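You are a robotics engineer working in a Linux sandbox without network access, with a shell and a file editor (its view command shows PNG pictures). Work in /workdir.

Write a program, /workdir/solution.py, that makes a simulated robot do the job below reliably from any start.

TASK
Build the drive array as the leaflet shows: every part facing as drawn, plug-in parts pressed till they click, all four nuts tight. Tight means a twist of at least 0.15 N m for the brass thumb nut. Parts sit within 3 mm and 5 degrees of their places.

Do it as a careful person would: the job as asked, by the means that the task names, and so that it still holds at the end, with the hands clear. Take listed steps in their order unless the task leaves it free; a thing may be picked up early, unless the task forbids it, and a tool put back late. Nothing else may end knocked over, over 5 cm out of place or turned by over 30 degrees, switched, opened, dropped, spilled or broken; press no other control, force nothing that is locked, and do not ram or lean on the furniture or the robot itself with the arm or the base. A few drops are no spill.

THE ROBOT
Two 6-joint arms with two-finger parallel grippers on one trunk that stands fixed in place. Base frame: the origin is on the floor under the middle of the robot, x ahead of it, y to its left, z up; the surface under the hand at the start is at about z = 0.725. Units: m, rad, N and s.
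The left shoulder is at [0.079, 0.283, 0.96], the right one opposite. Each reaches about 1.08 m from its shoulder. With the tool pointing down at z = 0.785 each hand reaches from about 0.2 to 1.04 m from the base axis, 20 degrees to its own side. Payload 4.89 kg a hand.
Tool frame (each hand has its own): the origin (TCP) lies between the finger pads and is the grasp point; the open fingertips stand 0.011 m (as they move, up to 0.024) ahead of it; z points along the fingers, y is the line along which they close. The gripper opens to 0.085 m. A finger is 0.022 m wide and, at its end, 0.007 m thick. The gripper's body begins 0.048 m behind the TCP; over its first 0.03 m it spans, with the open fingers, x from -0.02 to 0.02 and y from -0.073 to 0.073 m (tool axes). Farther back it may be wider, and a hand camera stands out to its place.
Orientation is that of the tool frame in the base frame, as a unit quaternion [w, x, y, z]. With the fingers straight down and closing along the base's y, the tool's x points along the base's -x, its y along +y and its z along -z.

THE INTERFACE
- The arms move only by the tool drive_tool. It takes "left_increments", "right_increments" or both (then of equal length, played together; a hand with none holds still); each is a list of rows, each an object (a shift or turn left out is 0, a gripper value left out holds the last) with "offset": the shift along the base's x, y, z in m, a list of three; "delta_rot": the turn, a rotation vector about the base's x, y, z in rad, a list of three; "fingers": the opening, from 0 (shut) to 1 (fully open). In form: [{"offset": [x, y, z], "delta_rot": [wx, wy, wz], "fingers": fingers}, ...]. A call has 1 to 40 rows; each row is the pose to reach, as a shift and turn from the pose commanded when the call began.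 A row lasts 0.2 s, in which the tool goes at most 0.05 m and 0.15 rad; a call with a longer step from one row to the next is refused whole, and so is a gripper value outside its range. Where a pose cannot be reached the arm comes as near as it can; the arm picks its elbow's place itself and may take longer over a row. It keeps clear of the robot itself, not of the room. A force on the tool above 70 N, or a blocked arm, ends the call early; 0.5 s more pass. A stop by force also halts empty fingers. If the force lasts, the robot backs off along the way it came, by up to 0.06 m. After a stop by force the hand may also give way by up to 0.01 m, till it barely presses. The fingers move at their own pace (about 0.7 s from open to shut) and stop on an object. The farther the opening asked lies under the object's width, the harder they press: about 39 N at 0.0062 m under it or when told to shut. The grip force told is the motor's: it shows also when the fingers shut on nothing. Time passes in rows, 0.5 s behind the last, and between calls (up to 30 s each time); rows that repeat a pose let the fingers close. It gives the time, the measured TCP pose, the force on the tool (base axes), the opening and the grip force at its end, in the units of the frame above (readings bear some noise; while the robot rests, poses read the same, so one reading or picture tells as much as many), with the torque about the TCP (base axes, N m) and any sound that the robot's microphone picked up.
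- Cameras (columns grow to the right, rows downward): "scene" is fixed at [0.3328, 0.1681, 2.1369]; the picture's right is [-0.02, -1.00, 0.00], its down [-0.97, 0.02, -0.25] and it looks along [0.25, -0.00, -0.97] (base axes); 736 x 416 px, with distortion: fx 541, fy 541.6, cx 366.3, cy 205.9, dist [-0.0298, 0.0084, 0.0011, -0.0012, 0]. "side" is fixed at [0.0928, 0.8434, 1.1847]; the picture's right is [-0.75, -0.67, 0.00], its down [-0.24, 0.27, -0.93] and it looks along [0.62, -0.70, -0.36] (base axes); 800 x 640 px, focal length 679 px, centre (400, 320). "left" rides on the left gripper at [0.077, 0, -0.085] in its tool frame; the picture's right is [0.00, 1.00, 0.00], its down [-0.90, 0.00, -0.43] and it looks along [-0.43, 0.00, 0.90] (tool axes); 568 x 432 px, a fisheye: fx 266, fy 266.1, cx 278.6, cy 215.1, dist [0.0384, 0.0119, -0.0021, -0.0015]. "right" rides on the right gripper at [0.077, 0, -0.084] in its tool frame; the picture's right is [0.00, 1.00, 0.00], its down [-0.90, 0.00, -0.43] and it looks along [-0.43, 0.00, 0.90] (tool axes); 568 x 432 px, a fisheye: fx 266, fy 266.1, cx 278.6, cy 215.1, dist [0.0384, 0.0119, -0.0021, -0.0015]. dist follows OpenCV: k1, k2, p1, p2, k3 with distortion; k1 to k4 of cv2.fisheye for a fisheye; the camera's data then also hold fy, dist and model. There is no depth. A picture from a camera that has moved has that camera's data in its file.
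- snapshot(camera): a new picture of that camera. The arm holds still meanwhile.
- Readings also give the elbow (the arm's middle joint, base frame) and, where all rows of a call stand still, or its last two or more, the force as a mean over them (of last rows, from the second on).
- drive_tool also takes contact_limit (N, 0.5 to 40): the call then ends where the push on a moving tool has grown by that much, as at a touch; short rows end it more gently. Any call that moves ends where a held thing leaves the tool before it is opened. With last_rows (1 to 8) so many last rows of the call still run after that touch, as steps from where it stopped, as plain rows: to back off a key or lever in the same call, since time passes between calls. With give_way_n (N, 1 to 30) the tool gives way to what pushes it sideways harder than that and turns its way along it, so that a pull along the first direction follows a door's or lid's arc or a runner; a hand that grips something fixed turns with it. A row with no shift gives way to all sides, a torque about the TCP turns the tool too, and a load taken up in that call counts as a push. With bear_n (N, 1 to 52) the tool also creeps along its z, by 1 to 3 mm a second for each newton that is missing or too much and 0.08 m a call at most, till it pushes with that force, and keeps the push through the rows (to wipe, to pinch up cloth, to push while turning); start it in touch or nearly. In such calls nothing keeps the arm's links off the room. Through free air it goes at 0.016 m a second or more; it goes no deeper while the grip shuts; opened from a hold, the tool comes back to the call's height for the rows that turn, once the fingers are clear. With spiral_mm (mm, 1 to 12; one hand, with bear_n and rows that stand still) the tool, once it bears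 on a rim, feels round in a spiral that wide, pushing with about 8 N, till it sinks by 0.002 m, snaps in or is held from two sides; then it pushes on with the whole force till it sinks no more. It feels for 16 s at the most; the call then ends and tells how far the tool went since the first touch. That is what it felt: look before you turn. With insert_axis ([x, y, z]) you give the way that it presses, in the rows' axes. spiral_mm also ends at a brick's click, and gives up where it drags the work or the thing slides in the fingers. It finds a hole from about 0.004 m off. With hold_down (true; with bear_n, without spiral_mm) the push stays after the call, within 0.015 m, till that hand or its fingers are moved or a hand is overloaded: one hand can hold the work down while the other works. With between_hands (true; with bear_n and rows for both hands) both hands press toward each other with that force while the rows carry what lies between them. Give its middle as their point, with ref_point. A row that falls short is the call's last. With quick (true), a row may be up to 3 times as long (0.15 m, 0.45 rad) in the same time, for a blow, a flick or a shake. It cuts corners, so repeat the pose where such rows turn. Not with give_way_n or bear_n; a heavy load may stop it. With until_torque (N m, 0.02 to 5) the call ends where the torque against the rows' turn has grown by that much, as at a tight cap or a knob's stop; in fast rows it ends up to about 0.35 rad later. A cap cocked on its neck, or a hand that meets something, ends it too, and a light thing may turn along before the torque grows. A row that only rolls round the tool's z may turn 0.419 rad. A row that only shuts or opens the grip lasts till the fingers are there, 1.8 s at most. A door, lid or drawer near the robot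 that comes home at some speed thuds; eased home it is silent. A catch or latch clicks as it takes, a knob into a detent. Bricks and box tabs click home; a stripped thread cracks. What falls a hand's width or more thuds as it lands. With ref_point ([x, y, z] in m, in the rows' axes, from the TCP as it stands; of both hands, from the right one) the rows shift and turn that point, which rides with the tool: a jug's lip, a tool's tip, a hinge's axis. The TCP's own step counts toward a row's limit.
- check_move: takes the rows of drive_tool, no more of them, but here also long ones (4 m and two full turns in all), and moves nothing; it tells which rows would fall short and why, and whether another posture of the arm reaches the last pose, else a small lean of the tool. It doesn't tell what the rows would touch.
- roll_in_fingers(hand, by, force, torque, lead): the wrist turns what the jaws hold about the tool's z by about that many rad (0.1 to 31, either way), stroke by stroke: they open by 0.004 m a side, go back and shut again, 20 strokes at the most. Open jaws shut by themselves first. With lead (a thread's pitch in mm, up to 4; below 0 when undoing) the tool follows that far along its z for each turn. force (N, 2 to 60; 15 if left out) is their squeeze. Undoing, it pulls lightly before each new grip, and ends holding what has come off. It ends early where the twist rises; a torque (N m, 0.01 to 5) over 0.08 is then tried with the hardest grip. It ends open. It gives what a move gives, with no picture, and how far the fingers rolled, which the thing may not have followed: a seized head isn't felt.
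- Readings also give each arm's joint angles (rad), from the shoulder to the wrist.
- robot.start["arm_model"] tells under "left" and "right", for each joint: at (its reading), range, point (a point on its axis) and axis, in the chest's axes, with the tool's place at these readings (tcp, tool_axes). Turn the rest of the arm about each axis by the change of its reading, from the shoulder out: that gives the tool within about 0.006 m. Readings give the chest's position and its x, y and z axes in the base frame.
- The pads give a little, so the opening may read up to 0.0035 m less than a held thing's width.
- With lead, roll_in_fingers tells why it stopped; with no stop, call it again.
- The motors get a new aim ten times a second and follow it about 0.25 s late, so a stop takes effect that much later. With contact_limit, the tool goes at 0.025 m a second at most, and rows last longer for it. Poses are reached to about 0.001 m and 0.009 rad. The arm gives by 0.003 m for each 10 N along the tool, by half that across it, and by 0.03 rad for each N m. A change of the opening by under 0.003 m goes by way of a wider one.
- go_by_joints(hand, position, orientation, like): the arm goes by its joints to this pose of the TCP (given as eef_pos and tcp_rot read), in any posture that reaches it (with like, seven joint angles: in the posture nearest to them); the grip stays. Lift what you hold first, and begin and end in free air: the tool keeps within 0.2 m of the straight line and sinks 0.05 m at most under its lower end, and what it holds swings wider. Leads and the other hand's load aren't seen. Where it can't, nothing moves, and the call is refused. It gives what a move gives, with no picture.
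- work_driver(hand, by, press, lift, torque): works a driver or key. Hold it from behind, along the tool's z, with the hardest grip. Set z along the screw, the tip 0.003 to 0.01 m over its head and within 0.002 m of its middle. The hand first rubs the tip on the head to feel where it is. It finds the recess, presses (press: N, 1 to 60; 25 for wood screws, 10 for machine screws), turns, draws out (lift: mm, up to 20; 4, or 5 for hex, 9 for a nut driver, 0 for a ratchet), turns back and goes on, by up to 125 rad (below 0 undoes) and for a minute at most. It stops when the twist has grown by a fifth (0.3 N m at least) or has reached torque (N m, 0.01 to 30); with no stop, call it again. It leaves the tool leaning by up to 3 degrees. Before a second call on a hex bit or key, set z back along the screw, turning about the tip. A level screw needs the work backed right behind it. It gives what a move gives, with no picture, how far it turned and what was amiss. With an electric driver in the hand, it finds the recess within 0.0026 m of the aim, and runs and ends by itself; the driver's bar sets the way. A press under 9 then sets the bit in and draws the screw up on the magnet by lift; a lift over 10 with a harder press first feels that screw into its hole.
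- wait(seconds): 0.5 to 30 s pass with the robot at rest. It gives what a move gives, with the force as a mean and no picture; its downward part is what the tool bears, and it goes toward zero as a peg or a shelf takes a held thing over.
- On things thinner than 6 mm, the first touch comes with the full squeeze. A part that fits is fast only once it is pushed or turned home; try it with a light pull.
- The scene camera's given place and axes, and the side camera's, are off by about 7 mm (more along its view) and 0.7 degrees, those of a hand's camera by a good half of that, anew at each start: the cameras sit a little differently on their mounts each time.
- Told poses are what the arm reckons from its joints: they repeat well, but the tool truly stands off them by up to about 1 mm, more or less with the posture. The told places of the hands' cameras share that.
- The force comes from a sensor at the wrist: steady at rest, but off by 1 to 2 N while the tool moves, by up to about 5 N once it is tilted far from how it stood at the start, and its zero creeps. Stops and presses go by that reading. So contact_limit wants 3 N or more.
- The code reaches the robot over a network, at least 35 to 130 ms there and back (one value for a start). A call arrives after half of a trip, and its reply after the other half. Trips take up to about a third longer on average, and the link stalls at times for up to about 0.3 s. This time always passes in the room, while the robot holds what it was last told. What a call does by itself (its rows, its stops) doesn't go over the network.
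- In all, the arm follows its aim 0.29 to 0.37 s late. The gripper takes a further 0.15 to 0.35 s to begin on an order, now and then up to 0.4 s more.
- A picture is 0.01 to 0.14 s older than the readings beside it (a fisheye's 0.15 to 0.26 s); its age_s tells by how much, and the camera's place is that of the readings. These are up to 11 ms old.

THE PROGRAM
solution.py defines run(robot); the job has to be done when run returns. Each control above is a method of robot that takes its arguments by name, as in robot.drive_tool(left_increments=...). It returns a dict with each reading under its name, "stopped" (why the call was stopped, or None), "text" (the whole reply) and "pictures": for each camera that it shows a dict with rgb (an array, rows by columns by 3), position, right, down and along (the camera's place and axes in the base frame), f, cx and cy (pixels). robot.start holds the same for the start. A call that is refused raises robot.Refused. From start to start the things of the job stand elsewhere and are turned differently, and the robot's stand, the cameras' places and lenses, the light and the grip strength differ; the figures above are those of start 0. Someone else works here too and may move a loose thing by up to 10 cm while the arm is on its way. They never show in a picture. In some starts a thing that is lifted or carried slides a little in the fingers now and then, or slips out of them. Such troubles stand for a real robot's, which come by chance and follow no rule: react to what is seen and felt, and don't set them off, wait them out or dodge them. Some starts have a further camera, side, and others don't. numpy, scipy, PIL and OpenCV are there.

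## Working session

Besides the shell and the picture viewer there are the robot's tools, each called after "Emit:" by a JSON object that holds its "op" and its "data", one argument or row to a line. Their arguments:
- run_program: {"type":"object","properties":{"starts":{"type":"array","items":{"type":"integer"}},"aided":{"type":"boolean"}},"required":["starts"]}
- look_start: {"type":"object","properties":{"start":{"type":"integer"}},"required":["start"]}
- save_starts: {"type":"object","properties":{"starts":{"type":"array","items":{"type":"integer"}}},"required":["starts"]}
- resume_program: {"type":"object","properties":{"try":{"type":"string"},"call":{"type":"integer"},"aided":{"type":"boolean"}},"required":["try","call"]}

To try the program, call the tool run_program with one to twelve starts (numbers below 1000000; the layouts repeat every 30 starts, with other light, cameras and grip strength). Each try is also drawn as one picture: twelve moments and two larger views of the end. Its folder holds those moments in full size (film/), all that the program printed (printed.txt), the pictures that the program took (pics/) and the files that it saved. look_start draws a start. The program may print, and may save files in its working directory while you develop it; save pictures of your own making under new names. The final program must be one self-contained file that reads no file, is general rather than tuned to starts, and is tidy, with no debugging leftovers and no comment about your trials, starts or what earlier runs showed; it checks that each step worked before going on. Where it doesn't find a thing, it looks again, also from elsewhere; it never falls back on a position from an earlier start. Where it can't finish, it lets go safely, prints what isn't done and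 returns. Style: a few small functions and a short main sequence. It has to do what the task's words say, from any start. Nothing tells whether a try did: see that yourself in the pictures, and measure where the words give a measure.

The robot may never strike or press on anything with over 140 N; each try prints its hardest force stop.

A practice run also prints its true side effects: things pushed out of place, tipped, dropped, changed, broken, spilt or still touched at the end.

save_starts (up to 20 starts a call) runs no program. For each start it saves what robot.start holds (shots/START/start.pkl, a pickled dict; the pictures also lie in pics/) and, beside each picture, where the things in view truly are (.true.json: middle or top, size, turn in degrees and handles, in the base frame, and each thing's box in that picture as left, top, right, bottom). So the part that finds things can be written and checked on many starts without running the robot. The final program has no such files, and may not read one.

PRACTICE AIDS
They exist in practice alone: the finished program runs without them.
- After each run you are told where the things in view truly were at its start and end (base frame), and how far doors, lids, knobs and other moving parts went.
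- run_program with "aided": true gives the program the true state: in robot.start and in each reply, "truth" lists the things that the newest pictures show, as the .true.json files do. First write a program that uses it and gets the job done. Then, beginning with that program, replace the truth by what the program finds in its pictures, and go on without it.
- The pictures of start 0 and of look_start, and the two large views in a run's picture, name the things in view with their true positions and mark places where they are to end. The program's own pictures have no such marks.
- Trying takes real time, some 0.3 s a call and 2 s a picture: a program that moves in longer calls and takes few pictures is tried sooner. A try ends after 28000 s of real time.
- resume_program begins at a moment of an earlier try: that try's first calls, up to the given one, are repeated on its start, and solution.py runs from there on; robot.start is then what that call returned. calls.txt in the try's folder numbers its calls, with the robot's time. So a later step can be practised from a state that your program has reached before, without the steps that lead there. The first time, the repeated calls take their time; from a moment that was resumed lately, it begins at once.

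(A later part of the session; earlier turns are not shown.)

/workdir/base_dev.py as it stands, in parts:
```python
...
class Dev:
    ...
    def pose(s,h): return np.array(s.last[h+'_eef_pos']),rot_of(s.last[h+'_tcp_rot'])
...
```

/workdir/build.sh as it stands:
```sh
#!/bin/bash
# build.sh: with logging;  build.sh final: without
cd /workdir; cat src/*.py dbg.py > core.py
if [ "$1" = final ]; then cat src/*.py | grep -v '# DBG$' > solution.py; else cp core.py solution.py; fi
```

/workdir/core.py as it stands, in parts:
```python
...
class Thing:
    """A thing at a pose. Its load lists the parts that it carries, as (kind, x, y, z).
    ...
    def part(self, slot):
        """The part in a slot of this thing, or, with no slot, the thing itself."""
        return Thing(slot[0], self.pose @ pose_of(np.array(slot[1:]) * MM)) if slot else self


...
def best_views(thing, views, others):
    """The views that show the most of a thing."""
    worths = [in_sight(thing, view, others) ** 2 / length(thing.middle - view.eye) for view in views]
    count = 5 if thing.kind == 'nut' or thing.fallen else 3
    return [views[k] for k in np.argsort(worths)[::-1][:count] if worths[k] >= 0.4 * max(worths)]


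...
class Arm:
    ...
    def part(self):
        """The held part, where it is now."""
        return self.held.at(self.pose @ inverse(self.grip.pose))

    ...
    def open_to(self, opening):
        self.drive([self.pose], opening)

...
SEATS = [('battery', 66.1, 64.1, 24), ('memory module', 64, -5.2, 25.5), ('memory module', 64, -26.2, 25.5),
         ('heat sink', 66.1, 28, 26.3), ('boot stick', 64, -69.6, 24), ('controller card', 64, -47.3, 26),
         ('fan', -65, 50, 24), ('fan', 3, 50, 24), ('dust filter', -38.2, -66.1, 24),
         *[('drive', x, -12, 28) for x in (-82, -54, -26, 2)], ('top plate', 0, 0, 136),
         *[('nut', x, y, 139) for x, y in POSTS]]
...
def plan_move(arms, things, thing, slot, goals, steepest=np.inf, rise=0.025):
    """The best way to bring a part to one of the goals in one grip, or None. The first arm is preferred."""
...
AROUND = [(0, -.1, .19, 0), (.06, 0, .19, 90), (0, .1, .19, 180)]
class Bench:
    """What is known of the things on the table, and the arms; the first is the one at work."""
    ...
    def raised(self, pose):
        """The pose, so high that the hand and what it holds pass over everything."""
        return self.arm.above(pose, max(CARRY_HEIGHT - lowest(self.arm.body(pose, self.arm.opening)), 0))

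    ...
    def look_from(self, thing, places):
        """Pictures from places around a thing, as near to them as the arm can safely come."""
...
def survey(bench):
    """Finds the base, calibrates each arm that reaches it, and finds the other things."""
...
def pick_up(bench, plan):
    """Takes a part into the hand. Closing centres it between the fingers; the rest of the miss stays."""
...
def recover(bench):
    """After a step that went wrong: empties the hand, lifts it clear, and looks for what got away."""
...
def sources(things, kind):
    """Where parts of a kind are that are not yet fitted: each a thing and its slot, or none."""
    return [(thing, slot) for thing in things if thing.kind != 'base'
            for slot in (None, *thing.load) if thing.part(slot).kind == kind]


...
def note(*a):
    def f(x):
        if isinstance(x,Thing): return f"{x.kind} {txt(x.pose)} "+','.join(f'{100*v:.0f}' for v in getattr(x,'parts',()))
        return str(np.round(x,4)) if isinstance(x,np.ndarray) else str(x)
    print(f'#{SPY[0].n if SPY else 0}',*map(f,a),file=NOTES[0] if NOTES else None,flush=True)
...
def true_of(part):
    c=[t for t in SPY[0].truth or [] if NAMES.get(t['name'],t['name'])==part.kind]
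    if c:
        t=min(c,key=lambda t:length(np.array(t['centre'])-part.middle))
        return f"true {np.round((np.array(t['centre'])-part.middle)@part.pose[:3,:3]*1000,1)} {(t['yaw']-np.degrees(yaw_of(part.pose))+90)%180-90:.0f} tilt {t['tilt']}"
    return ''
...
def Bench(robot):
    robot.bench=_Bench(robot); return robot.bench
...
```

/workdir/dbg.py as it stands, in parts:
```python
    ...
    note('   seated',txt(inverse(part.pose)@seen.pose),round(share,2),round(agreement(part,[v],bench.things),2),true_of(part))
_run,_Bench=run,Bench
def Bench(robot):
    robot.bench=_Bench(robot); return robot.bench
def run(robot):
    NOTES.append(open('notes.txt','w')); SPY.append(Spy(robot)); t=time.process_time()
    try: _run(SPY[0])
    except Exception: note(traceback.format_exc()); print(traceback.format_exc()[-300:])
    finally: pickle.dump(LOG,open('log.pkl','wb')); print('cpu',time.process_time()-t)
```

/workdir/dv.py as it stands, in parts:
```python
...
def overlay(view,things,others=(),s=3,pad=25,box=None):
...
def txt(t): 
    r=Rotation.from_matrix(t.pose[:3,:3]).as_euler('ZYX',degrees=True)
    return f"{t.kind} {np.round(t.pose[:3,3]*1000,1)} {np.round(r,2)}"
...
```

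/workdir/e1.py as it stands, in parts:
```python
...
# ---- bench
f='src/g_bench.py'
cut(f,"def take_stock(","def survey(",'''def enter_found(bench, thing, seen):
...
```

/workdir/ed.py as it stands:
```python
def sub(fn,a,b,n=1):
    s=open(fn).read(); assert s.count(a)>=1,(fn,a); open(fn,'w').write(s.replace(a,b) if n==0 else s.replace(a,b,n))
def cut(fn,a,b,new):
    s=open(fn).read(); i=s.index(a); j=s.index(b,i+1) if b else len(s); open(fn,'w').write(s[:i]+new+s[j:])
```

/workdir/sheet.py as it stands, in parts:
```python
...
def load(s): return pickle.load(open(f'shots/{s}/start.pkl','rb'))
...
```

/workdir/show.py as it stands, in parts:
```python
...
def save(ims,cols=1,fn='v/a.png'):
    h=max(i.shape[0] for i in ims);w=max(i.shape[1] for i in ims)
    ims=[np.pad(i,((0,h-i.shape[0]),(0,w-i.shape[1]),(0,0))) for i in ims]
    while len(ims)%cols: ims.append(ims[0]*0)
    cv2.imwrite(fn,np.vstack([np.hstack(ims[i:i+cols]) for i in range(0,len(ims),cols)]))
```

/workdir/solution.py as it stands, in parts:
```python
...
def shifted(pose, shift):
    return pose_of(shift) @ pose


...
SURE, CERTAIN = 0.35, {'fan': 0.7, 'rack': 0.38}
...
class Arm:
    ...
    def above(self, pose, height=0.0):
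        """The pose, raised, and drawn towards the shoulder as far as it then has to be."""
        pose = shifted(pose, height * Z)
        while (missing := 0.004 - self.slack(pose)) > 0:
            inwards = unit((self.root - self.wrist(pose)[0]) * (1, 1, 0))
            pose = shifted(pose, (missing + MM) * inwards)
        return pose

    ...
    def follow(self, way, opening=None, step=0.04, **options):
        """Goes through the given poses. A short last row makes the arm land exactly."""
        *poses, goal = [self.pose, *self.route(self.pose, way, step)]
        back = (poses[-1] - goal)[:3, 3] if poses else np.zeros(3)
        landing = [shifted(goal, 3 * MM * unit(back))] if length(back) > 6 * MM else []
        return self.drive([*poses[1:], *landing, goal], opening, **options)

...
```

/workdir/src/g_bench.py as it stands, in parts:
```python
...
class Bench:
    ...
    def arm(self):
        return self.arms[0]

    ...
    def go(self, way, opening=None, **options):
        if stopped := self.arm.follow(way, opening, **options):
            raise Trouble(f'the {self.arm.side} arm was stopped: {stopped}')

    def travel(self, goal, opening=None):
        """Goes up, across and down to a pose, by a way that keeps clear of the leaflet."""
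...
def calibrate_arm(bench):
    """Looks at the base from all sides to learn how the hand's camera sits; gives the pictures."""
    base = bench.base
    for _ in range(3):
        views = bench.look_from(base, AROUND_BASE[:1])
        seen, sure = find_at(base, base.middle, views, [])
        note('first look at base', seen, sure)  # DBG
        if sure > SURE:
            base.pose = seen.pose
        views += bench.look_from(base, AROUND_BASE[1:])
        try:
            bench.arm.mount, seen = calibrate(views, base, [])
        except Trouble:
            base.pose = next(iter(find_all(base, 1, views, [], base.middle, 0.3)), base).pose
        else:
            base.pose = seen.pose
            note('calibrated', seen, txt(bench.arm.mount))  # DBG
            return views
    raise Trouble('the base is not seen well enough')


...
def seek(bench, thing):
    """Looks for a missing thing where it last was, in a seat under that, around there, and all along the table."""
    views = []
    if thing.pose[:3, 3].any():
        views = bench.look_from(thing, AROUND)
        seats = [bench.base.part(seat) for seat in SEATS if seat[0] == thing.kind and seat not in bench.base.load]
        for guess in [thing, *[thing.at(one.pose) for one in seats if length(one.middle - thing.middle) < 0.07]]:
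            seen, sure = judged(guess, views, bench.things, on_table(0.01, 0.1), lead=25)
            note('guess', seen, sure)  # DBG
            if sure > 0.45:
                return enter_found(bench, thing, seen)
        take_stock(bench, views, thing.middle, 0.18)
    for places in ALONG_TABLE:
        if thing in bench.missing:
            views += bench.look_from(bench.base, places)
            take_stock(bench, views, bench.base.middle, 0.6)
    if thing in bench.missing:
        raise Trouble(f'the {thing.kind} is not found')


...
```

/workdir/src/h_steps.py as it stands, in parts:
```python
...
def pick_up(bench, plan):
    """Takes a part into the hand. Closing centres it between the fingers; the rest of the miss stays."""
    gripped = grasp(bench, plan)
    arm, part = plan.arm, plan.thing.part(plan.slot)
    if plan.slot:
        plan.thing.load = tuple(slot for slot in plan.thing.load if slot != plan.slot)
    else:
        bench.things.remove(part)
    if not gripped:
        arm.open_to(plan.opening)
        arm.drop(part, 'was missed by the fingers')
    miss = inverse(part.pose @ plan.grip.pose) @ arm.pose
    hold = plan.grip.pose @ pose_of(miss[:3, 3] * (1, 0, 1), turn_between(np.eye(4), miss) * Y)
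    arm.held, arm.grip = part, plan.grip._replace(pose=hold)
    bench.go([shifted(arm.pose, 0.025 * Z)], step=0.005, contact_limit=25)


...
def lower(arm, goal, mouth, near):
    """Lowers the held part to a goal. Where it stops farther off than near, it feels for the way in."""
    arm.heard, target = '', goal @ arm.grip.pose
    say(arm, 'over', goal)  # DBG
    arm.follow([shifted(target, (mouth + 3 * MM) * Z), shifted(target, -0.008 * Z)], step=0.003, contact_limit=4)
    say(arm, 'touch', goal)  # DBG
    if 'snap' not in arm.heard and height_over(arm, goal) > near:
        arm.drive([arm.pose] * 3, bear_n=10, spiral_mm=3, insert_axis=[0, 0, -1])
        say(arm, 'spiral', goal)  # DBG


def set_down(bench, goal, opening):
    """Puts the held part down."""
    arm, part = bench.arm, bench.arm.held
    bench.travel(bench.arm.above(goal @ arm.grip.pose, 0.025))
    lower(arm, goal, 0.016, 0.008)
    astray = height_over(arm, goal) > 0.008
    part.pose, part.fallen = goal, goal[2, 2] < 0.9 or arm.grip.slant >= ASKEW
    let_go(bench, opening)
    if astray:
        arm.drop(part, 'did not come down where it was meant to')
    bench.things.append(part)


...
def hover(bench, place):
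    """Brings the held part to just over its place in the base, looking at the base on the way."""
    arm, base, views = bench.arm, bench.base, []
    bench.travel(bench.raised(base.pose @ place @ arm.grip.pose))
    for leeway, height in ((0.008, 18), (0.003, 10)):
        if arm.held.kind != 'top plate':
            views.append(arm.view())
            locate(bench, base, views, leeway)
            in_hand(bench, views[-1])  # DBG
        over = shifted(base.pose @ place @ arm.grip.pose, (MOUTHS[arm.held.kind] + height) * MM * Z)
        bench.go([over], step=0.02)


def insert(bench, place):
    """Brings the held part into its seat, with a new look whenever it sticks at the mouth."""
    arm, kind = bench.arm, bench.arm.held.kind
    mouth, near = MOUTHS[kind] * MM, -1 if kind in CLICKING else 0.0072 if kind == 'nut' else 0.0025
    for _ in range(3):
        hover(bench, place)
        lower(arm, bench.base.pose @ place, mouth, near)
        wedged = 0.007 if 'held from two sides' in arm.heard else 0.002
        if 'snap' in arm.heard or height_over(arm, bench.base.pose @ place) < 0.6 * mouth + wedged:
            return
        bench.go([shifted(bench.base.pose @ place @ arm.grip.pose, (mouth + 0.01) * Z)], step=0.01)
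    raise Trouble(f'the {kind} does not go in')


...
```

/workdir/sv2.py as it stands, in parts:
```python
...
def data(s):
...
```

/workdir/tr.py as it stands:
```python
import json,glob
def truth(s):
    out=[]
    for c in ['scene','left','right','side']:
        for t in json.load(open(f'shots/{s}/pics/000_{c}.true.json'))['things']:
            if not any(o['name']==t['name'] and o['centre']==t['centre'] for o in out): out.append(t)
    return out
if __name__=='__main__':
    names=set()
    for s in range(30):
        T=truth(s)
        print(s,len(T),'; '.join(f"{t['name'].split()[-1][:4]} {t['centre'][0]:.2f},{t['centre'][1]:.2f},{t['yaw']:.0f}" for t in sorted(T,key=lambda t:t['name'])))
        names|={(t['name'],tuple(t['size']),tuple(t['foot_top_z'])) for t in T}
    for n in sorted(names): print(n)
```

```bash
cd /workdir && export OMP_NUM_THREADS=1 OPENBLAS_NUM_THREADS=1; cat dv.py | head -40; cat > t3.py <<'E'
from sv2 import *
scene,V,T=data(69); TT=[Thing(*t) for t in pickle.load(open('/tmp/T69.pkl','rb'))]
f=[t for t in TT if t.kind=='fan']; print([txt(t.pose) for t in f]); print([ (x['centre'],x['yaw'],x['tilt']) for x in truth(9) if 'fan' in x['name']])
o=[t for t in TT if t is not f[1]]
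ims=[overlay(v,[f[1]],o,s=2,pad=60) for v in best_views(f[1],V[:9],o)]
ims=[cv2.resize(im,None,fx=330/max(im.shape),fy=330/max(im.shape)) for im in ims]
show.save(ims,3)
E
python t3.py; cat show.py
```

```text
from core import *
import pickle, show
def overlay(view,things,others=(),s=3,pad=25,box=None):
    im=cv2.resize(show.gam((view.image[...,::-1]*215).clip(0,255),.65),None,fx=s,fy=s,interpolation=cv2.INTER_CUBIC); P=[]
    for t in things:
        e=Edges(view,t,[o for o in [*things,*others] if o is not t])
        if not len(e.local): continue
        px=view.project(carry(t.pose,e.local)); off,st=e.nearest(t.pose,3); P.append(px)
        for p,o,q in zip(px,off,st): cv2.circle(im,tuple(np.rint((p+.5)*s-.5).astype(int)),1 if s>2 else 0,(0,255,255) if abs(o)<1.2 and q>.35 else (0,0,255),-1)
    if box is None:
        P=np.vstack(P) if P else np.array([[0,0],[568,432]]); box=(*np.maximum(P.min(0)-pad,0),*(P.max(0)+pad))
    x0,y0,x1,y1=[int(v*s) for v in box]; im=im[y0:y1,x0:x1]
    return np.ascontiguousarray(im[::-1,::-1] if view.fisheye else im)
def handview(p,opening=0.085,mount=np.eye(4)):
    v=View(p,mount); c=np.eye(4); c[:3,:3]=np.array([[0,1,0],[-.9026,0,-.4305],[-.4305,0,.9026]]).T; c[:3,3]=[.0765,0,-.084]
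    v.hands=[Thing('hand',v.pose@inverse(c),shape=gripper(opening))]; return v
def P(x,y,yaw,z=TABLE): return pose_of((x,y,z),(0,0,np.radians(yaw)))
def txt(t): 
    r=Rotation.from_matrix(t.pose[:3,:3]).as_euler('ZYX',degrees=True)
    return f"{t.kind} {np.round(t.pose[:3,3]*1000,1)} {np.round(r,2)}"
def runview(p):
    v=View(p,p['mount'],[Thing('hand',p['tool'],shape=gripper(round(p['opening'],3)))]); return v
def runthings(p): return [Thing(*t) for t in p['things']]
def raw(view,thing,s=3,pad=15,g=.65):
    c=carry(thing.pose,thing.model.middle+np.array(list(itertools.product((-.5,.5),repeat=3)))*thing.model.size); px=view.project(c)
    x0,y0=np.maximum(px.min(0)-pad,0).astype(int); x1,y1=(px.max(0)+pad).astype(int)
    im=show.gam((view.image[y0:y1,x0:x1,::-1]*215).clip(0,255),g)
    return np.ascontiguousarray(cv2.resize(im,None,fx=s,fy=s,interpolation=cv2.INTER_CUBIC)[::-1,::-1])
import numpy as np,cv2
def gam(im,g=.6): return (255*(im/255.)**g).astype(np.uint8)
def crop(p,x0,y0,x1,y1,s,g=.6):
    return cv2.resize(gam(p['rgb'][::-1,::-1,::-1][y0:y1,x0:x1],g),None,fx=s,fy=s,interpolation=cv2.INTER_CUBIC)
def save(ims,cols=1,fn='v/a.png'):
    h=max(i.shape[0] for i in ims);w=max(i.shape[1] for i in ims)
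    ims=[np.pad(i,((0,h-i.shape[0]),(0,w-i.shape[1]),(0,0))) for i in ims]
    while len(ims)%cols: ims.append(ims[0]*0)
    cv2.imwrite(fn,np.vstack([np.hstack(ims[i:i+cols]) for i in range(0,len(ims),cols)]))Traceback (most recent call last):
  File "/workdir/t3.py", line 3, in <module>
    f=[t for t in TT if t.kind=='fan']; print([txt(t.pose) for t in f]); print([ (x['centre'],x['yaw'],x['tilt']) for x in truth(9) if 'fan' in x['name']])
                                               ~~~^^^^^^^^
  File "/workdir/dv.py", line 19, in txt
    r=Rotation.from_matrix(t.pose[:3,:3]).as_euler('ZYX',degrees=True)
                           ^^^^^^
AttributeError: 'numpy.ndarray' object has no attribute 'pose'
```

```bash
cd /workdir && export OMP_NUM_THREADS=1 OPENBLAS_NUM_THREADS=1; sed -i 's/txt(t.pose)/txt(t)/' t3.py; python t3.py
```

```text
['fan [ 637.5 -298.4  725. ] [-124.94   -0.      0.  ]', 'fan [540.4 501.1 731.6] [ 0.3   8.42 58.99]']
[([1.058, -0.219, 0.755], -166.0, 0), ([0.638, -0.298, 0.755], -126.0, 0)]
```

View /workdir/v/a.png

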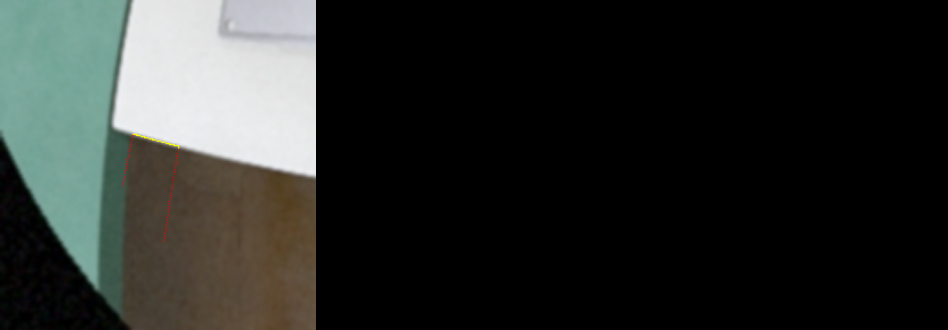

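Emit:
{"op": "run_program", "data": {
  "starts": [152,134,151],
  "aided": true
}}

```text
start 152: the program ran to its end; ended at 1704 s after 454 calls; force stops 0; side effects: none; picture: runs/012_start152/film.png
truly, at the start (base frame, m): cooling fan middle [0.722, -0.236, 0.747], turned -95.0 degrees; cooling fan middle [1.007, -0.213, 0.755], turned -97.0 degrees; dust filter middle [0.894, -0.217, 0.761], turned -90.0 degrees; top plate middle [0.818, 0.327, 0.739], turned -3.0 degrees; backup battery middle [0.688, -0.061, 0.735], turned 33.0 degrees; memory module middle [0.777, -0.176, 0.748], turned -90.0 degrees; memory module middle [0.778, -0.258, 0.748], turned -90.0 degrees; copper heat sink middle [0.607, 0.2, 0.737], turned 155.0 degrees; boot stick middle [0.814, -0.259, 0.753], turned -90.0 degrees; controller card middle [0.811, -0.179, 0.76], turned -90.0 degrees; array drive middle [0.646, -0.138, 0.783], turned -83.0 degrees; array drive middle [0.649, -0.166, 0.783], turned -83.0 degrees; array drive middle [0.653, -0.194, 0.783], turned -83.0 degrees; array drive middle [0.656, -0.221, 0.783], turned -83.0 degrees; brass thumb nut middle [0.643, 0.122, 0.732], turned 19.0 degrees; brass thumb nut middle [0.702, 0.154, 0.732], turned 36.0 degrees
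truly, at the end (base frame, m): cooling fan middle [0.852, 0.101, 0.779], turned -87.0 degrees; cooling fan middle [0.855, 0.032, 0.779], turned -87.0 degrees; dust filter middle [0.738, 0.068, 0.777], turned -88.0 degrees; top plate middle [0.806, 0.033, 0.875], turned -87.0 degrees; backup battery middle [0.872, -0.03, 0.759], turned -88.0 degrees; memory module middle [0.803, -0.032, 0.766], turned -88.0 degrees; memory module middle [0.782, -0.032, 0.766], turned -88.0 degrees; copper heat sink middle [0.836, -0.032, 0.763], turned -88.0 degrees; boot stick middle [0.739, -0.034, 0.77], turned -87.0 degrees; controller card middle [0.757, -0.034, 0.778], turned -87.0 degrees; array drive middle [0.789, 0.114, 0.803], turned -87.0 degrees; array drive middle [0.791, 0.086, 0.803], turned -87.0 degrees; array drive middle [0.792, 0.058, 0.803], turned -87.0 degrees; array drive middle [0.793, 0.03, 0.803], turned -87.0 degrees; brass thumb nut middle [0.739, -0.076, 0.871], turned -77.0 degrees; brass thumb nut middle [0.729, 0.135, 0.871], turned 38.0 degrees
Trouble: the fan needs another grip.
Traceback (most recent call last):
  File "solution.py", line 1683, in run
    try: _run(SPY[0])
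         ~~~~^^^^^^^^
  File "solution.py", line 1629, in run
    persist(bench, Bench.park)
                   ^^^^^^^^^^
AttributeError: 'function' object has no attribute 'park'

cpu 293.34850625700005

start 134: the program ran to its end; ended at 1744 s after 496 calls; force stops 0; side effects: none; picture: runs/012_start134/film.png
truly, at the start (base frame, m): cooling fan middle [0.974, -0.192, 0.755], turned -8.0 degrees; cooling fan middle [0.743, -0.114, 0.755], turned 86.0 degrees; dust filter middle [0.9, -0.1, 0.761], turned -90.0 degrees; top plate middle [0.825, 0.395, 0.739], turned 0.0 degrees; backup battery middle [0.669, 0.017, 0.735], turned 2.0 degrees; memory module middle [0.784, -0.059, 0.748], turned -90.0 degrees; memory module middle [0.784, -0.141, 0.748], turned -90.0 degrees; copper heat sink middle [0.65, 0.338, 0.737], turned 167.0 degrees; boot stick middle [0.82, -0.142, 0.753], turned -90.0 degrees; controller card middle [0.818, -0.062, 0.76], turned -90.0 degrees; array drive middle [0.644, -0.083, 0.783], turned -82.0 degrees; array drive middle [0.648, -0.111, 0.783], turned -82.0 degrees; array drive middle [0.651, -0.139, 0.783], turned -82.0 degrees; array drive middle [0.655, -0.166, 0.783], turned -82.0 degrees; brass thumb nut middle [0.695, 0.153, 0.732], turned 81.0 degrees; brass thumb nut middle [0.921, 0.226, 0.732], turned 103.0 degrees
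truly, at the end (base frame, m): cooling fan middle [0.826, 0.157, 0.779], turned -89.0 degrees; cooling fan middle [0.825, 0.225, 0.779], turned -90.0 degrees; dust filter middle [0.709, 0.197, 0.777], turned -90.0 degrees; top plate middle [0.776, 0.159, 0.875], turned -89.0 degrees; backup battery middle [0.84, 0.094, 0.759], turned -89.0 degrees; memory module middle [0.75, 0.095, 0.766], turned -90.0 degrees; memory module middle [0.771, 0.095, 0.766], turned -90.0 degrees; copper heat sink middle [0.804, 0.094, 0.763], turned -89.0 degrees; boot stick middle [0.707, 0.095, 0.769], turned -91.0 degrees; controller card middle [0.725, 0.095, 0.778], turned -90.0 degrees; array drive middle [0.763, 0.241, 0.803], turned -89.0 degrees; array drive middle [0.763, 0.213, 0.803], turned -90.0 degrees; array drive middle [0.763, 0.185, 0.803], turned -90.0 degrees; array drive middle [0.764, 0.157, 0.803], turned -89.0 degrees; brass thumb nut middle [0.847, 0.054, 0.871], turned 21.0 degrees; brass thumb nut middle [0.704, 0.265, 0.871], turned 39.0 degrees
Trouble: the nut was not where it had been.
Trouble: the memory module slipped out of the fingers.
Trouble: the left arm was stopped: stopped in row 3 (left hand): the held thing left the tool; the commanded pose is now the measured one.
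Traceback (most recent call last):
  File "solution.py", line 1683, in run
    try: _run(SPY[0])
         ~~~~^^^^^^^^
  File "solution.py", line 1629, in run
    persist(bench, Bench.park)
                   ^^^^^^^^^^
AttributeError: 'function' object has no attribute 'park'

cpu 251.72940219699998

start 151: the program ran to its end; ended at 1679 s after 455 calls; force stops 0; side effects: none; picture: runs/012_start151/film.png
truly, at the start (base frame, m): cooling fan middle [0.675, -0.27, 0.755], turned -158.0 degrees; cooling fan middle [0.83, -0.272, 0.755], turned 24.0 degrees; dust filter middle [0.902, -0.124, 0.761], turned -90.0 degrees; top plate middle [0.814, 0.454, 0.739], turned 9.0 degrees; backup battery middle [0.672, 0.188, 0.735], turned 10.0 degrees; memory module middle [0.787, -0.083, 0.748], turned -90.0 degrees; memory module middle [0.786, -0.165, 0.748], turned -90.0 degrees; copper heat sink middle [0.622, 0.13, 0.737], turned -21.0 degrees; boot stick middle [0.822, -0.166, 0.753], turned -90.0 degrees; controller card middle [0.82, -0.086, 0.76], turned -90.0 degrees; array drive middle [0.637, -0.115, 0.783], turned -72.0 degrees; array drive middle [0.646, -0.142, 0.783], turned -72.0 degrees; array drive middle [0.654, -0.169, 0.783], turned -72.0 degrees; array drive middle [0.663, -0.195, 0.783], turned -72.0 degrees; brass thumb nut middle [0.677, 0.246, 0.732], turned 61.0 degrees; brass thumb nut middle [0.655, 0.408, 0.732], turned -13.0 degrees
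truly, at the end (base frame, m): cooling fan middle [0.825, 0.158, 0.779], turned -89.0 degrees; cooling fan middle [0.825, 0.09, 0.779], turned -89.0 degrees; dust filter middle [0.709, 0.129, 0.777], turned -89.0 degrees; top plate middle [0.775, 0.093, 0.875], turned -89.0 degrees; backup battery middle [0.84, 0.027, 0.759], turned -89.0 degrees; memory module middle [0.772, 0.028, 0.766], turned -89.0 degrees; memory module middle [0.75, 0.028, 0.766], turned -89.0 degrees; copper heat sink middle [0.804, 0.026, 0.763], turned 91.0 degrees; boot stick middle [0.707, 0.027, 0.77], turned -89.0 degrees; controller card middle [0.726, 0.027, 0.778], turned -89.0 degrees; array drive middle [0.762, 0.174, 0.803], turned -89.0 degrees; array drive middle [0.763, 0.146, 0.803], turned -89.0 degrees; array drive middle [0.763, 0.118, 0.803], turned -89.0 degrees; array drive middle [0.763, 0.09, 0.803], turned -89.0 degrees; brass thumb nut middle [0.703, 0.197, 0.871], turned 21.0 degrees; brass thumb nut middle [0.706, -0.015, 0.871], turned -145.0 degrees
Trouble: the nut slipped out of the fingers.
Traceback (most recent call last):
  File "solution.py", line 1683, in run
    try: _run(SPY[0])
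         ~~~~^^^^^^^^
  File "solution.py", line 1629, in run
    persist(bench, Bench.park)
                   ^^^^^^^^^^
AttributeError: 'function' object has no attribute 'park'

cpu 240.471757343
```

```bash
cd /workdir; sed -i "s/^_run,_Bench=run,Bench$/_run,_Bench=run,Bench/; s/^def run(robot):$/Bench.park=_Bench.park\ndef run(robot):/" dbg.py; tail -12 dbg.py | cut -c1-120; python lg.py 012; grep -h "poke" runs/012*/notes.txt; grep -h -B4 -A8 "Trouble" runs/012_start134/notes.txt runs/012_start151/notes.txt | cut -c1-220
```

```text
    v=bench.arm.view(); part=bench.base.part(seat)
    seen,share=refine(part,[v],bench.things,any_way(.003,.03))
    note('   seated',txt(inverse(part.pose)@seen.pose),round(share,2),round(agreement(part,[v],bench.things),2),true_of(
_run,_Bench=run,Bench
def Bench(robot):
    robot.bench=_Bench(robot); return robot.bench
Bench.park=_Bench.park
def run(robot):
    NOTES.append(open('notes.txt','w')); SPY.append(Spy(robot)); t=time.process_time()
    try: _run(SPY[0])
    except Exception: note(traceback.format_exc()); print(traceback.format_exc()[-300:])
    finally: pickle.dump(LOG,open('log.pkl','wb')); print('cpu',time.process_time()-t)

012_start134:  <slide base> <clear nut> t-0 <clear nut> t-0 <clear nut> t-0 <clear nut> !103(nut was not where it had been) <clear nut> t-0 | batL t6 s-0* | memL !141(memory module slipped out of fingers) !142(left arm was stopped: stopped in row 3 (left hand): held thing left to) | memL H[-0.6 -0.2 -0.5]T2 t9 s4 p-1* | memL H[-0.2  0.2 -1.8]T2 H[-0.5  0.2 -1.6]T2 t12 s6 p-2* | heaL t-1* | booL0.2 t7 s0* | conL0.2 t13 s6 p-2* | fanL t23 s0 <relay fan> t-0 | fanL t0 | dusR t24 s0 | driL t0* | driL t20 s0* | driL t0* | driL t0* | topL t0 | nutL t6 r3 r0 r-0* | nutL t9 s4 r3 r0 r0* | nutL t6 r4 r2 r2*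 | nutL t6 r4 r1 r0* AttributeError: 'function' object has no attribute 'park'
012_start151:  <slide base> <clear battery> t-0 <relay battery> t-0 | batL t8 s2* | memL t9 s4 p0* | memL0.2 t10 s4 p0* | heaL t-0* | booR t6 s1* | conR0.2 t14 s6 p-1* | fanR0.4 t24 s-0 | fanR0.2 t24 s1 | dusR H[ 0.3  0.2 -5.2]T0 H[ 0.6 -0.2 -5.2]T0 t28 s5 p-0 | driR0.2 H[-0.5 -1.7 -4.4]T0 H[-0.3 -1.9 -5.2]T0 t5* | driR0.2 H[  0.8   0.2 -21.2]T1 H[  0.7  -0.9 -21.7]T0 t22* | driR t-0* | driR t0* | topL t11 s-0 S[-1.1 -3.2  0. ] | nutL t6 r4 r2 r2* | nutL t9 s6 r4 r2 r1* S[ 0.8 -2.8  0. ] | nutR t6 r4 r0 r-0* <relay nut> t-0 | nutR !421(nut slipped out of fingers) | nutR t6 r4 r2 r1* AttributeError: 'function' object has no attribute 'park'
012_start152:  <slide base> | batR t7 s0* | memR t9 s5 p-0* | memR t12 s5 p-0* | heaR t3 s-0* | booR t6 s1* | conR0.2 t14 s6 p-1* <relay fan> t-0 | fanL t-0 <relay fan> t0 | fanR0.2 !238(fan needs another grip) | fanR0.2 t-0 | dusR t22 s-1 | driR0.2 t0* | driR t0* | driR t0* | driR t0* | topL t12 s-0 | nutL t6 r3 r2 r0* | nutL t9 s5 r2 r-0 r-0* | nutR t6 r3 r-0 r-1* <relay nut> t-0 | nutR t6 r5 r3 r3* AttributeError: 'function' object has no attribute 'park'#169   poke rel [ 0.   0.  -1.4] [-5.1  3.4 28.9] snap
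#194   poke rel [ 0.   0.  -1.6] [-2.1  0.4 27.1] snap
#247   poke rel [ 0.   0.  -2.2] [-1.5  1.6 26.9] snap
#117   poke rel [0. 0. 0.] [-3.2  3.3 29.4] snap
#137   poke rel [0. 0. 0.] [-2.2  1.6 30. ] snap
#191   poke rel [ 0.   0.  -1.1] [-2.9 -3.7 27.3] snap
#256   poke rel [ 0.   0.  -0.3] [ 0.  -0.6  0.5] 
#96   poke rel [ 0.   0.  -0.4] [-2.5 -3.5 27.6] snap
#116   poke rel [ 0.   0.  -0.4] [-1.9 -0.2 28.8] snap
#170   poke rel [ 0.   0.  -1.3] [-0.8  0.5 26.4] snap
#93 locate nut [920.7 225.7 725.1][20.6 0.  0. ] 94,79 0.84 by [0. 0.4 0. ][-0. 0. 0.]
#95 locate nut [920.7 225.7 725.1][20.6 0.  0. ] 48,40 0.0 by [ 0. -0. 0.][-0. 0. 0.]
#103 guess nut [922. 227.4 725.1][13.5 0.  0. ] 0,2 0.0
#103 found nut [917.5 147.5 725.1][30. 0. 0.] 98,79 true [ 0.7  0.1 -0.1] 69 tilt 0
#103 Trouble: the nut was not where it had been
#104 clear nut [917.5 147.5 725.1][30. 0. 0.]  [ 615.2 -250.5 725.1][0. 0. 0.]
#106 locate nut [917.4 147.4 725.1][30. 0. 0.] 86,80 0.77 by [-0.1 -0.1 0. ][-0. 0. 0.]
#108 locate nut [917.2 147.6 725.1][30. 0. 0.] 82,81 0.76 by [-0.  0.3 0. ][-0. 0. 0.]
#110   shut [917.3 147.9 753.6][-1.800e+02 1.000e-01 -1.795e+02] F [ 0.7 -1.   0. ] open 21.5 grip 27.9 
#112   over rel [ 0.1 -0.1 25.1][ 0.1 -0.1 0.4] F [ 0.5 -0.5 -0.4] open 21.5 grip 26.7 
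#113   touch rel [-0.1 -0.1 -0.3][ 0.1 -0.1 0.4] F [ 0.5 -0.2  0.7] open 21.5 grip 28.0 CONTACT13
#115 ===== ('battery', 66.1, 64.1, 24) left tilt 0 width 0.018000000000000002 0.036000000000000004 0.029 0.35
#117 locate battery [668.2 16.4 725. ][1.3 0. 0. ] 90,85 0.83 by [0.1 0.1 0. ][-0.4 0.  0. ]
--
#133 ===== ('memory module', 64, -5.2, 25.5) left tilt 0 width 0.004 0.022 0.022 0.03
#136 locate tray [ 840.3 -100.1 725. ][-89.9  0.  0. ] 74,83 0.68 by [-0.2 0.3 0. ][0. 0. 0.]
#138 locate tray [ 839.9 -100.3 725. ][-90.  0.  0.] 72,82 0.63 by [ 0.2 -0.3 0. ][-0.1 0.  0. ]
#140   shut [784. -58.9 778.5][ 90.  0. 180.] F [ 0.7 -0.2  0. ] open 4.3 grip 24.5 
#141 Trouble: the memory module slipped out of the fingers
#142 !! drive_tool stopped in row 3 (left hand): the held thing left the tool; the commanded pose is now the measured one
#142 Trouble: the left arm was stopped: stopped in row 3 (left hand): the held thing left the tool; the commanded pose is now the measured one
#151 guess memory module [783.1 -60.2 734.2][-90.4 -0.6 -0.7] 75,42 0.48183482596471905
#151 found memory module [783.1 -60.2 734.2][-90.4 -0.6 -0.7] 75,42 true [-1.1  0.7 -1.2] 0 tilt 0
#151 ===== ('memory module', 64, -5.2, 25.5) left tilt 0 width 0.004 0.022 0.022 0.03
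#153 locate tray [ 840.2 -100.4 725. ][-90.1  0.  0. ] 72,81 0.65 by [0.1 0.2 0. ][-0.1 0.  0. ]
#155 locate tray [ 840.1 -100.1 725. ][-90.1  0.  0. ] 69,81 0.57 by [-0.3 -0.1 0. ][-0. 0. 0.]
#157   shut [ 784.3 -140.4 778.3][8.980e+01 1.000e-01 1.798e+02] F [ 1.1 -1.3 -0.2] open 4.3 grip 24.9 
#160 locate base [775.3 159.4 725. ][-89.6  0.  0. ] 74,61 0.58 by [-0.4 -0.4 0. ][0.1 0. 0. ]
#160    in hand [ 0.2 0. -0.2][ 0. -0.3 -0. ] 0.78 true [-0.6 -0.2 -0.5] -0 tilt 2
--
#415 locate nut [617.5 199.8 725.1][90. 0. 0.] 100,78 0.89 by [ 0.3 -0.5 0. ][0. 0. 0.]
#417 locate nut [617.6 200.5 725.1][90. 0. 0.] 91,77 0.73 by [ 0.7 -0.1 0. ][0. 0. 0.]
#419   shut [617.6 200.2 753.3][ -60.3  -0.3 -179.6] F [-0.6  0.1 -0.9] open 21.6 grip 35.7 
#421 !! drive_tool stopped in row 7 (right hand): the held thing left the tool; the commanded pose is now the measured one
#421 Trouble: the nut slipped out of the fingers
#430 guess nut [619.1 200.3 725.1][90.1 -0.  0. ] 80,68 0.6622299919780905
#430 found nut [619.1 200.3 725.1][90.1 -0.  0. ] 80,68 true [-0.3  0.1 -0.1] 59 tilt 0
#430 ===== ('nut', -106, -71, 139) right tilt 0 width 0.022 0.039999999999999994 0.039999999999999994 0.09
#438 locate nut [619.3 200.5 725.1][89.5 -0.  0. ] 97,77 0.88 by [ 0.2 -0.2 -0. ][-0.5 0.  0. ]
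#440 locate nut [619.1 200.6 725.1][89.8 0.  0. ] 90,76 0.7 by [0.1 0.3 0. ][ 0.3 0. -0. ]
#442   shut [618.4 200.9 753.3][-60.5 -0. 179.7] F [ 0.3 -0.1 -0.7] open 20.5 grip 35.8 
#445 locate base [776.2 92.3 725. ][-89.2  0.  0. ] 78,76 0.68 by [1.4 0.5 0. ][0.1 0. 0. ]
#445    in hand [ 1.8 1. -1.8][-0.  0.9 -0.5] 0.86 true [ 0.5 -0.3 -0.3] 54 tilt 0
```

```bash
cd /workdir && ls -l --time-style=full-iso solution.py runs/012*/printed.txt runs/012*/solution.py | cut -c25-; nproc; tail -3 runs/012_start151/calls.txt | cut -c1-200; python - <<'E'
from ed import *
f='src/h_steps.py'
sub(f,"    arm.heard, target = '', goal @ arm.grip.pose\n","    target = goal @ arm.grip.pose\n")
sub(f,"""    arm, part = bench.arm, bench.arm.held
    bench.travel(bench.arm.above(goal @ arm.grip.pose, 0.025))
""","""    arm, part = bench.arm, bench.arm.held
    bench.travel(arm.above(goal @ arm.grip.pose, 0.04))
""")
sub(f,"    arm.held, arm.grip = part, plan.grip._replace(pose=hold)\n","    arm.held, arm.grip, arm.heard = part, plan.grip._replace(pose=hold), ''\n")
sub(f,"""        bench.go([over], step=0.02)
""","""        if arm.follow([over], step=0.005, contact_limit=6):
            return bench.go([shifted(arm.pose, 0.005 * Z)])
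""")
sub(f,"""    for _ in range(3):
        hover(bench, place)
""","""    for _ in range(3):
        arm.heard = ''
        hover(bench, place)
""")
sub(f,"        bench.go([shifted(bench.base.pose @ place @ arm.grip.pose, (mouth + 0.01) * Z)], step=0.01)\n","        bench.go([shifted(arm.pose, 0.02 * Z)], step=0.01)\n")
sub('src/g_bench.py',"            if sure > 0.45:\n                return enter_found","            if sure > SURE:\n                return enter_found")
E
```

```text
   540 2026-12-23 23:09:12.487120963 +0000 runs/012_start134/printed.txt
 83395 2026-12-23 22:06:24.334493243 +0000 runs/012_start134/solution.py
   342 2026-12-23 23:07:46.110538771 +0000 runs/012_start151/printed.txt
 83395 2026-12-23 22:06:24.516079292 +0000 runs/012_start151/solution.py
   339 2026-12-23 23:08:43.198540858 +0000 runs/012_start152/printed.txt
 83395 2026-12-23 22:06:24.033276561 +0000 runs/012_start152/solution.py
 83395 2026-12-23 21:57:19.571086073 +0000 solution.py
2
453 1677.3 s drive_tool
454 1678.8 s drive_tool
455 1678.9 s snapshot
```

```bash
cd /workdir && ./build.sh && cat > exp5.py <<'E'

def _run(robot):
    bench=Bench(robot); survey(bench)
    rng=np.random.default_rng(int(abs(robot.start['left_eef_pos'][0]*1e4+robot.start['right_eef_pos'][1]*3e4+bench.base.pose[0,3]*1e5)))
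    kinds=['nut','drive',*rng.permutation(['battery','memory module','heat sink','boot stick','controller card','fan','dust filter','nut','top plate'])[:4]]
    D=[]
    for kind in kinds:
        try:
            plans=[p for th,sl in sources(bench.things,kind) if (p:=plan_move(bench.arms,bench.things,th,sl,[th.part(sl).pose],1))]
            if not plans: continue
            plan=min(plans,key=lambda p:p.cost); arm=plan.arm; pick_up(bench,plan); origin=arm.held
            seat=bench.base.part(next(s for s in SEATS if s[0]==kind)); f=rng.uniform(-.3,.6)
            top=bench.raised(arm.pose)
            if f<0: goal=shifted(arm.pose,(top-arm.pose)[:3,3]*rng.uniform(.15,1))
            else: goal=arm.above(shifted(top,f*(seat.middle-origin.middle)*(1,1,0)))
            bench.travel(goal); part=arm.part; arm.held=None; arm.open_to(arm.opening+.01); bench.travel(bench.raised(arm.pose))
            n0=robot.n; bench.look_from(part,AROUND)
            D.append((kind,n0,robot.n,part.pose,origin.pose)); pickle.dump(D,open('drops.pkl','wb'))
            note('dropped',part,true_of(part))
        except Trouble as t:
            note('Trouble:',t); bench.arm.held=None; bench.arm.dropped=None
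            try: recover(bench)
            except Trouble: pass
E
cat core.py exp5.py > solution.py
```

```text
(no output)
```

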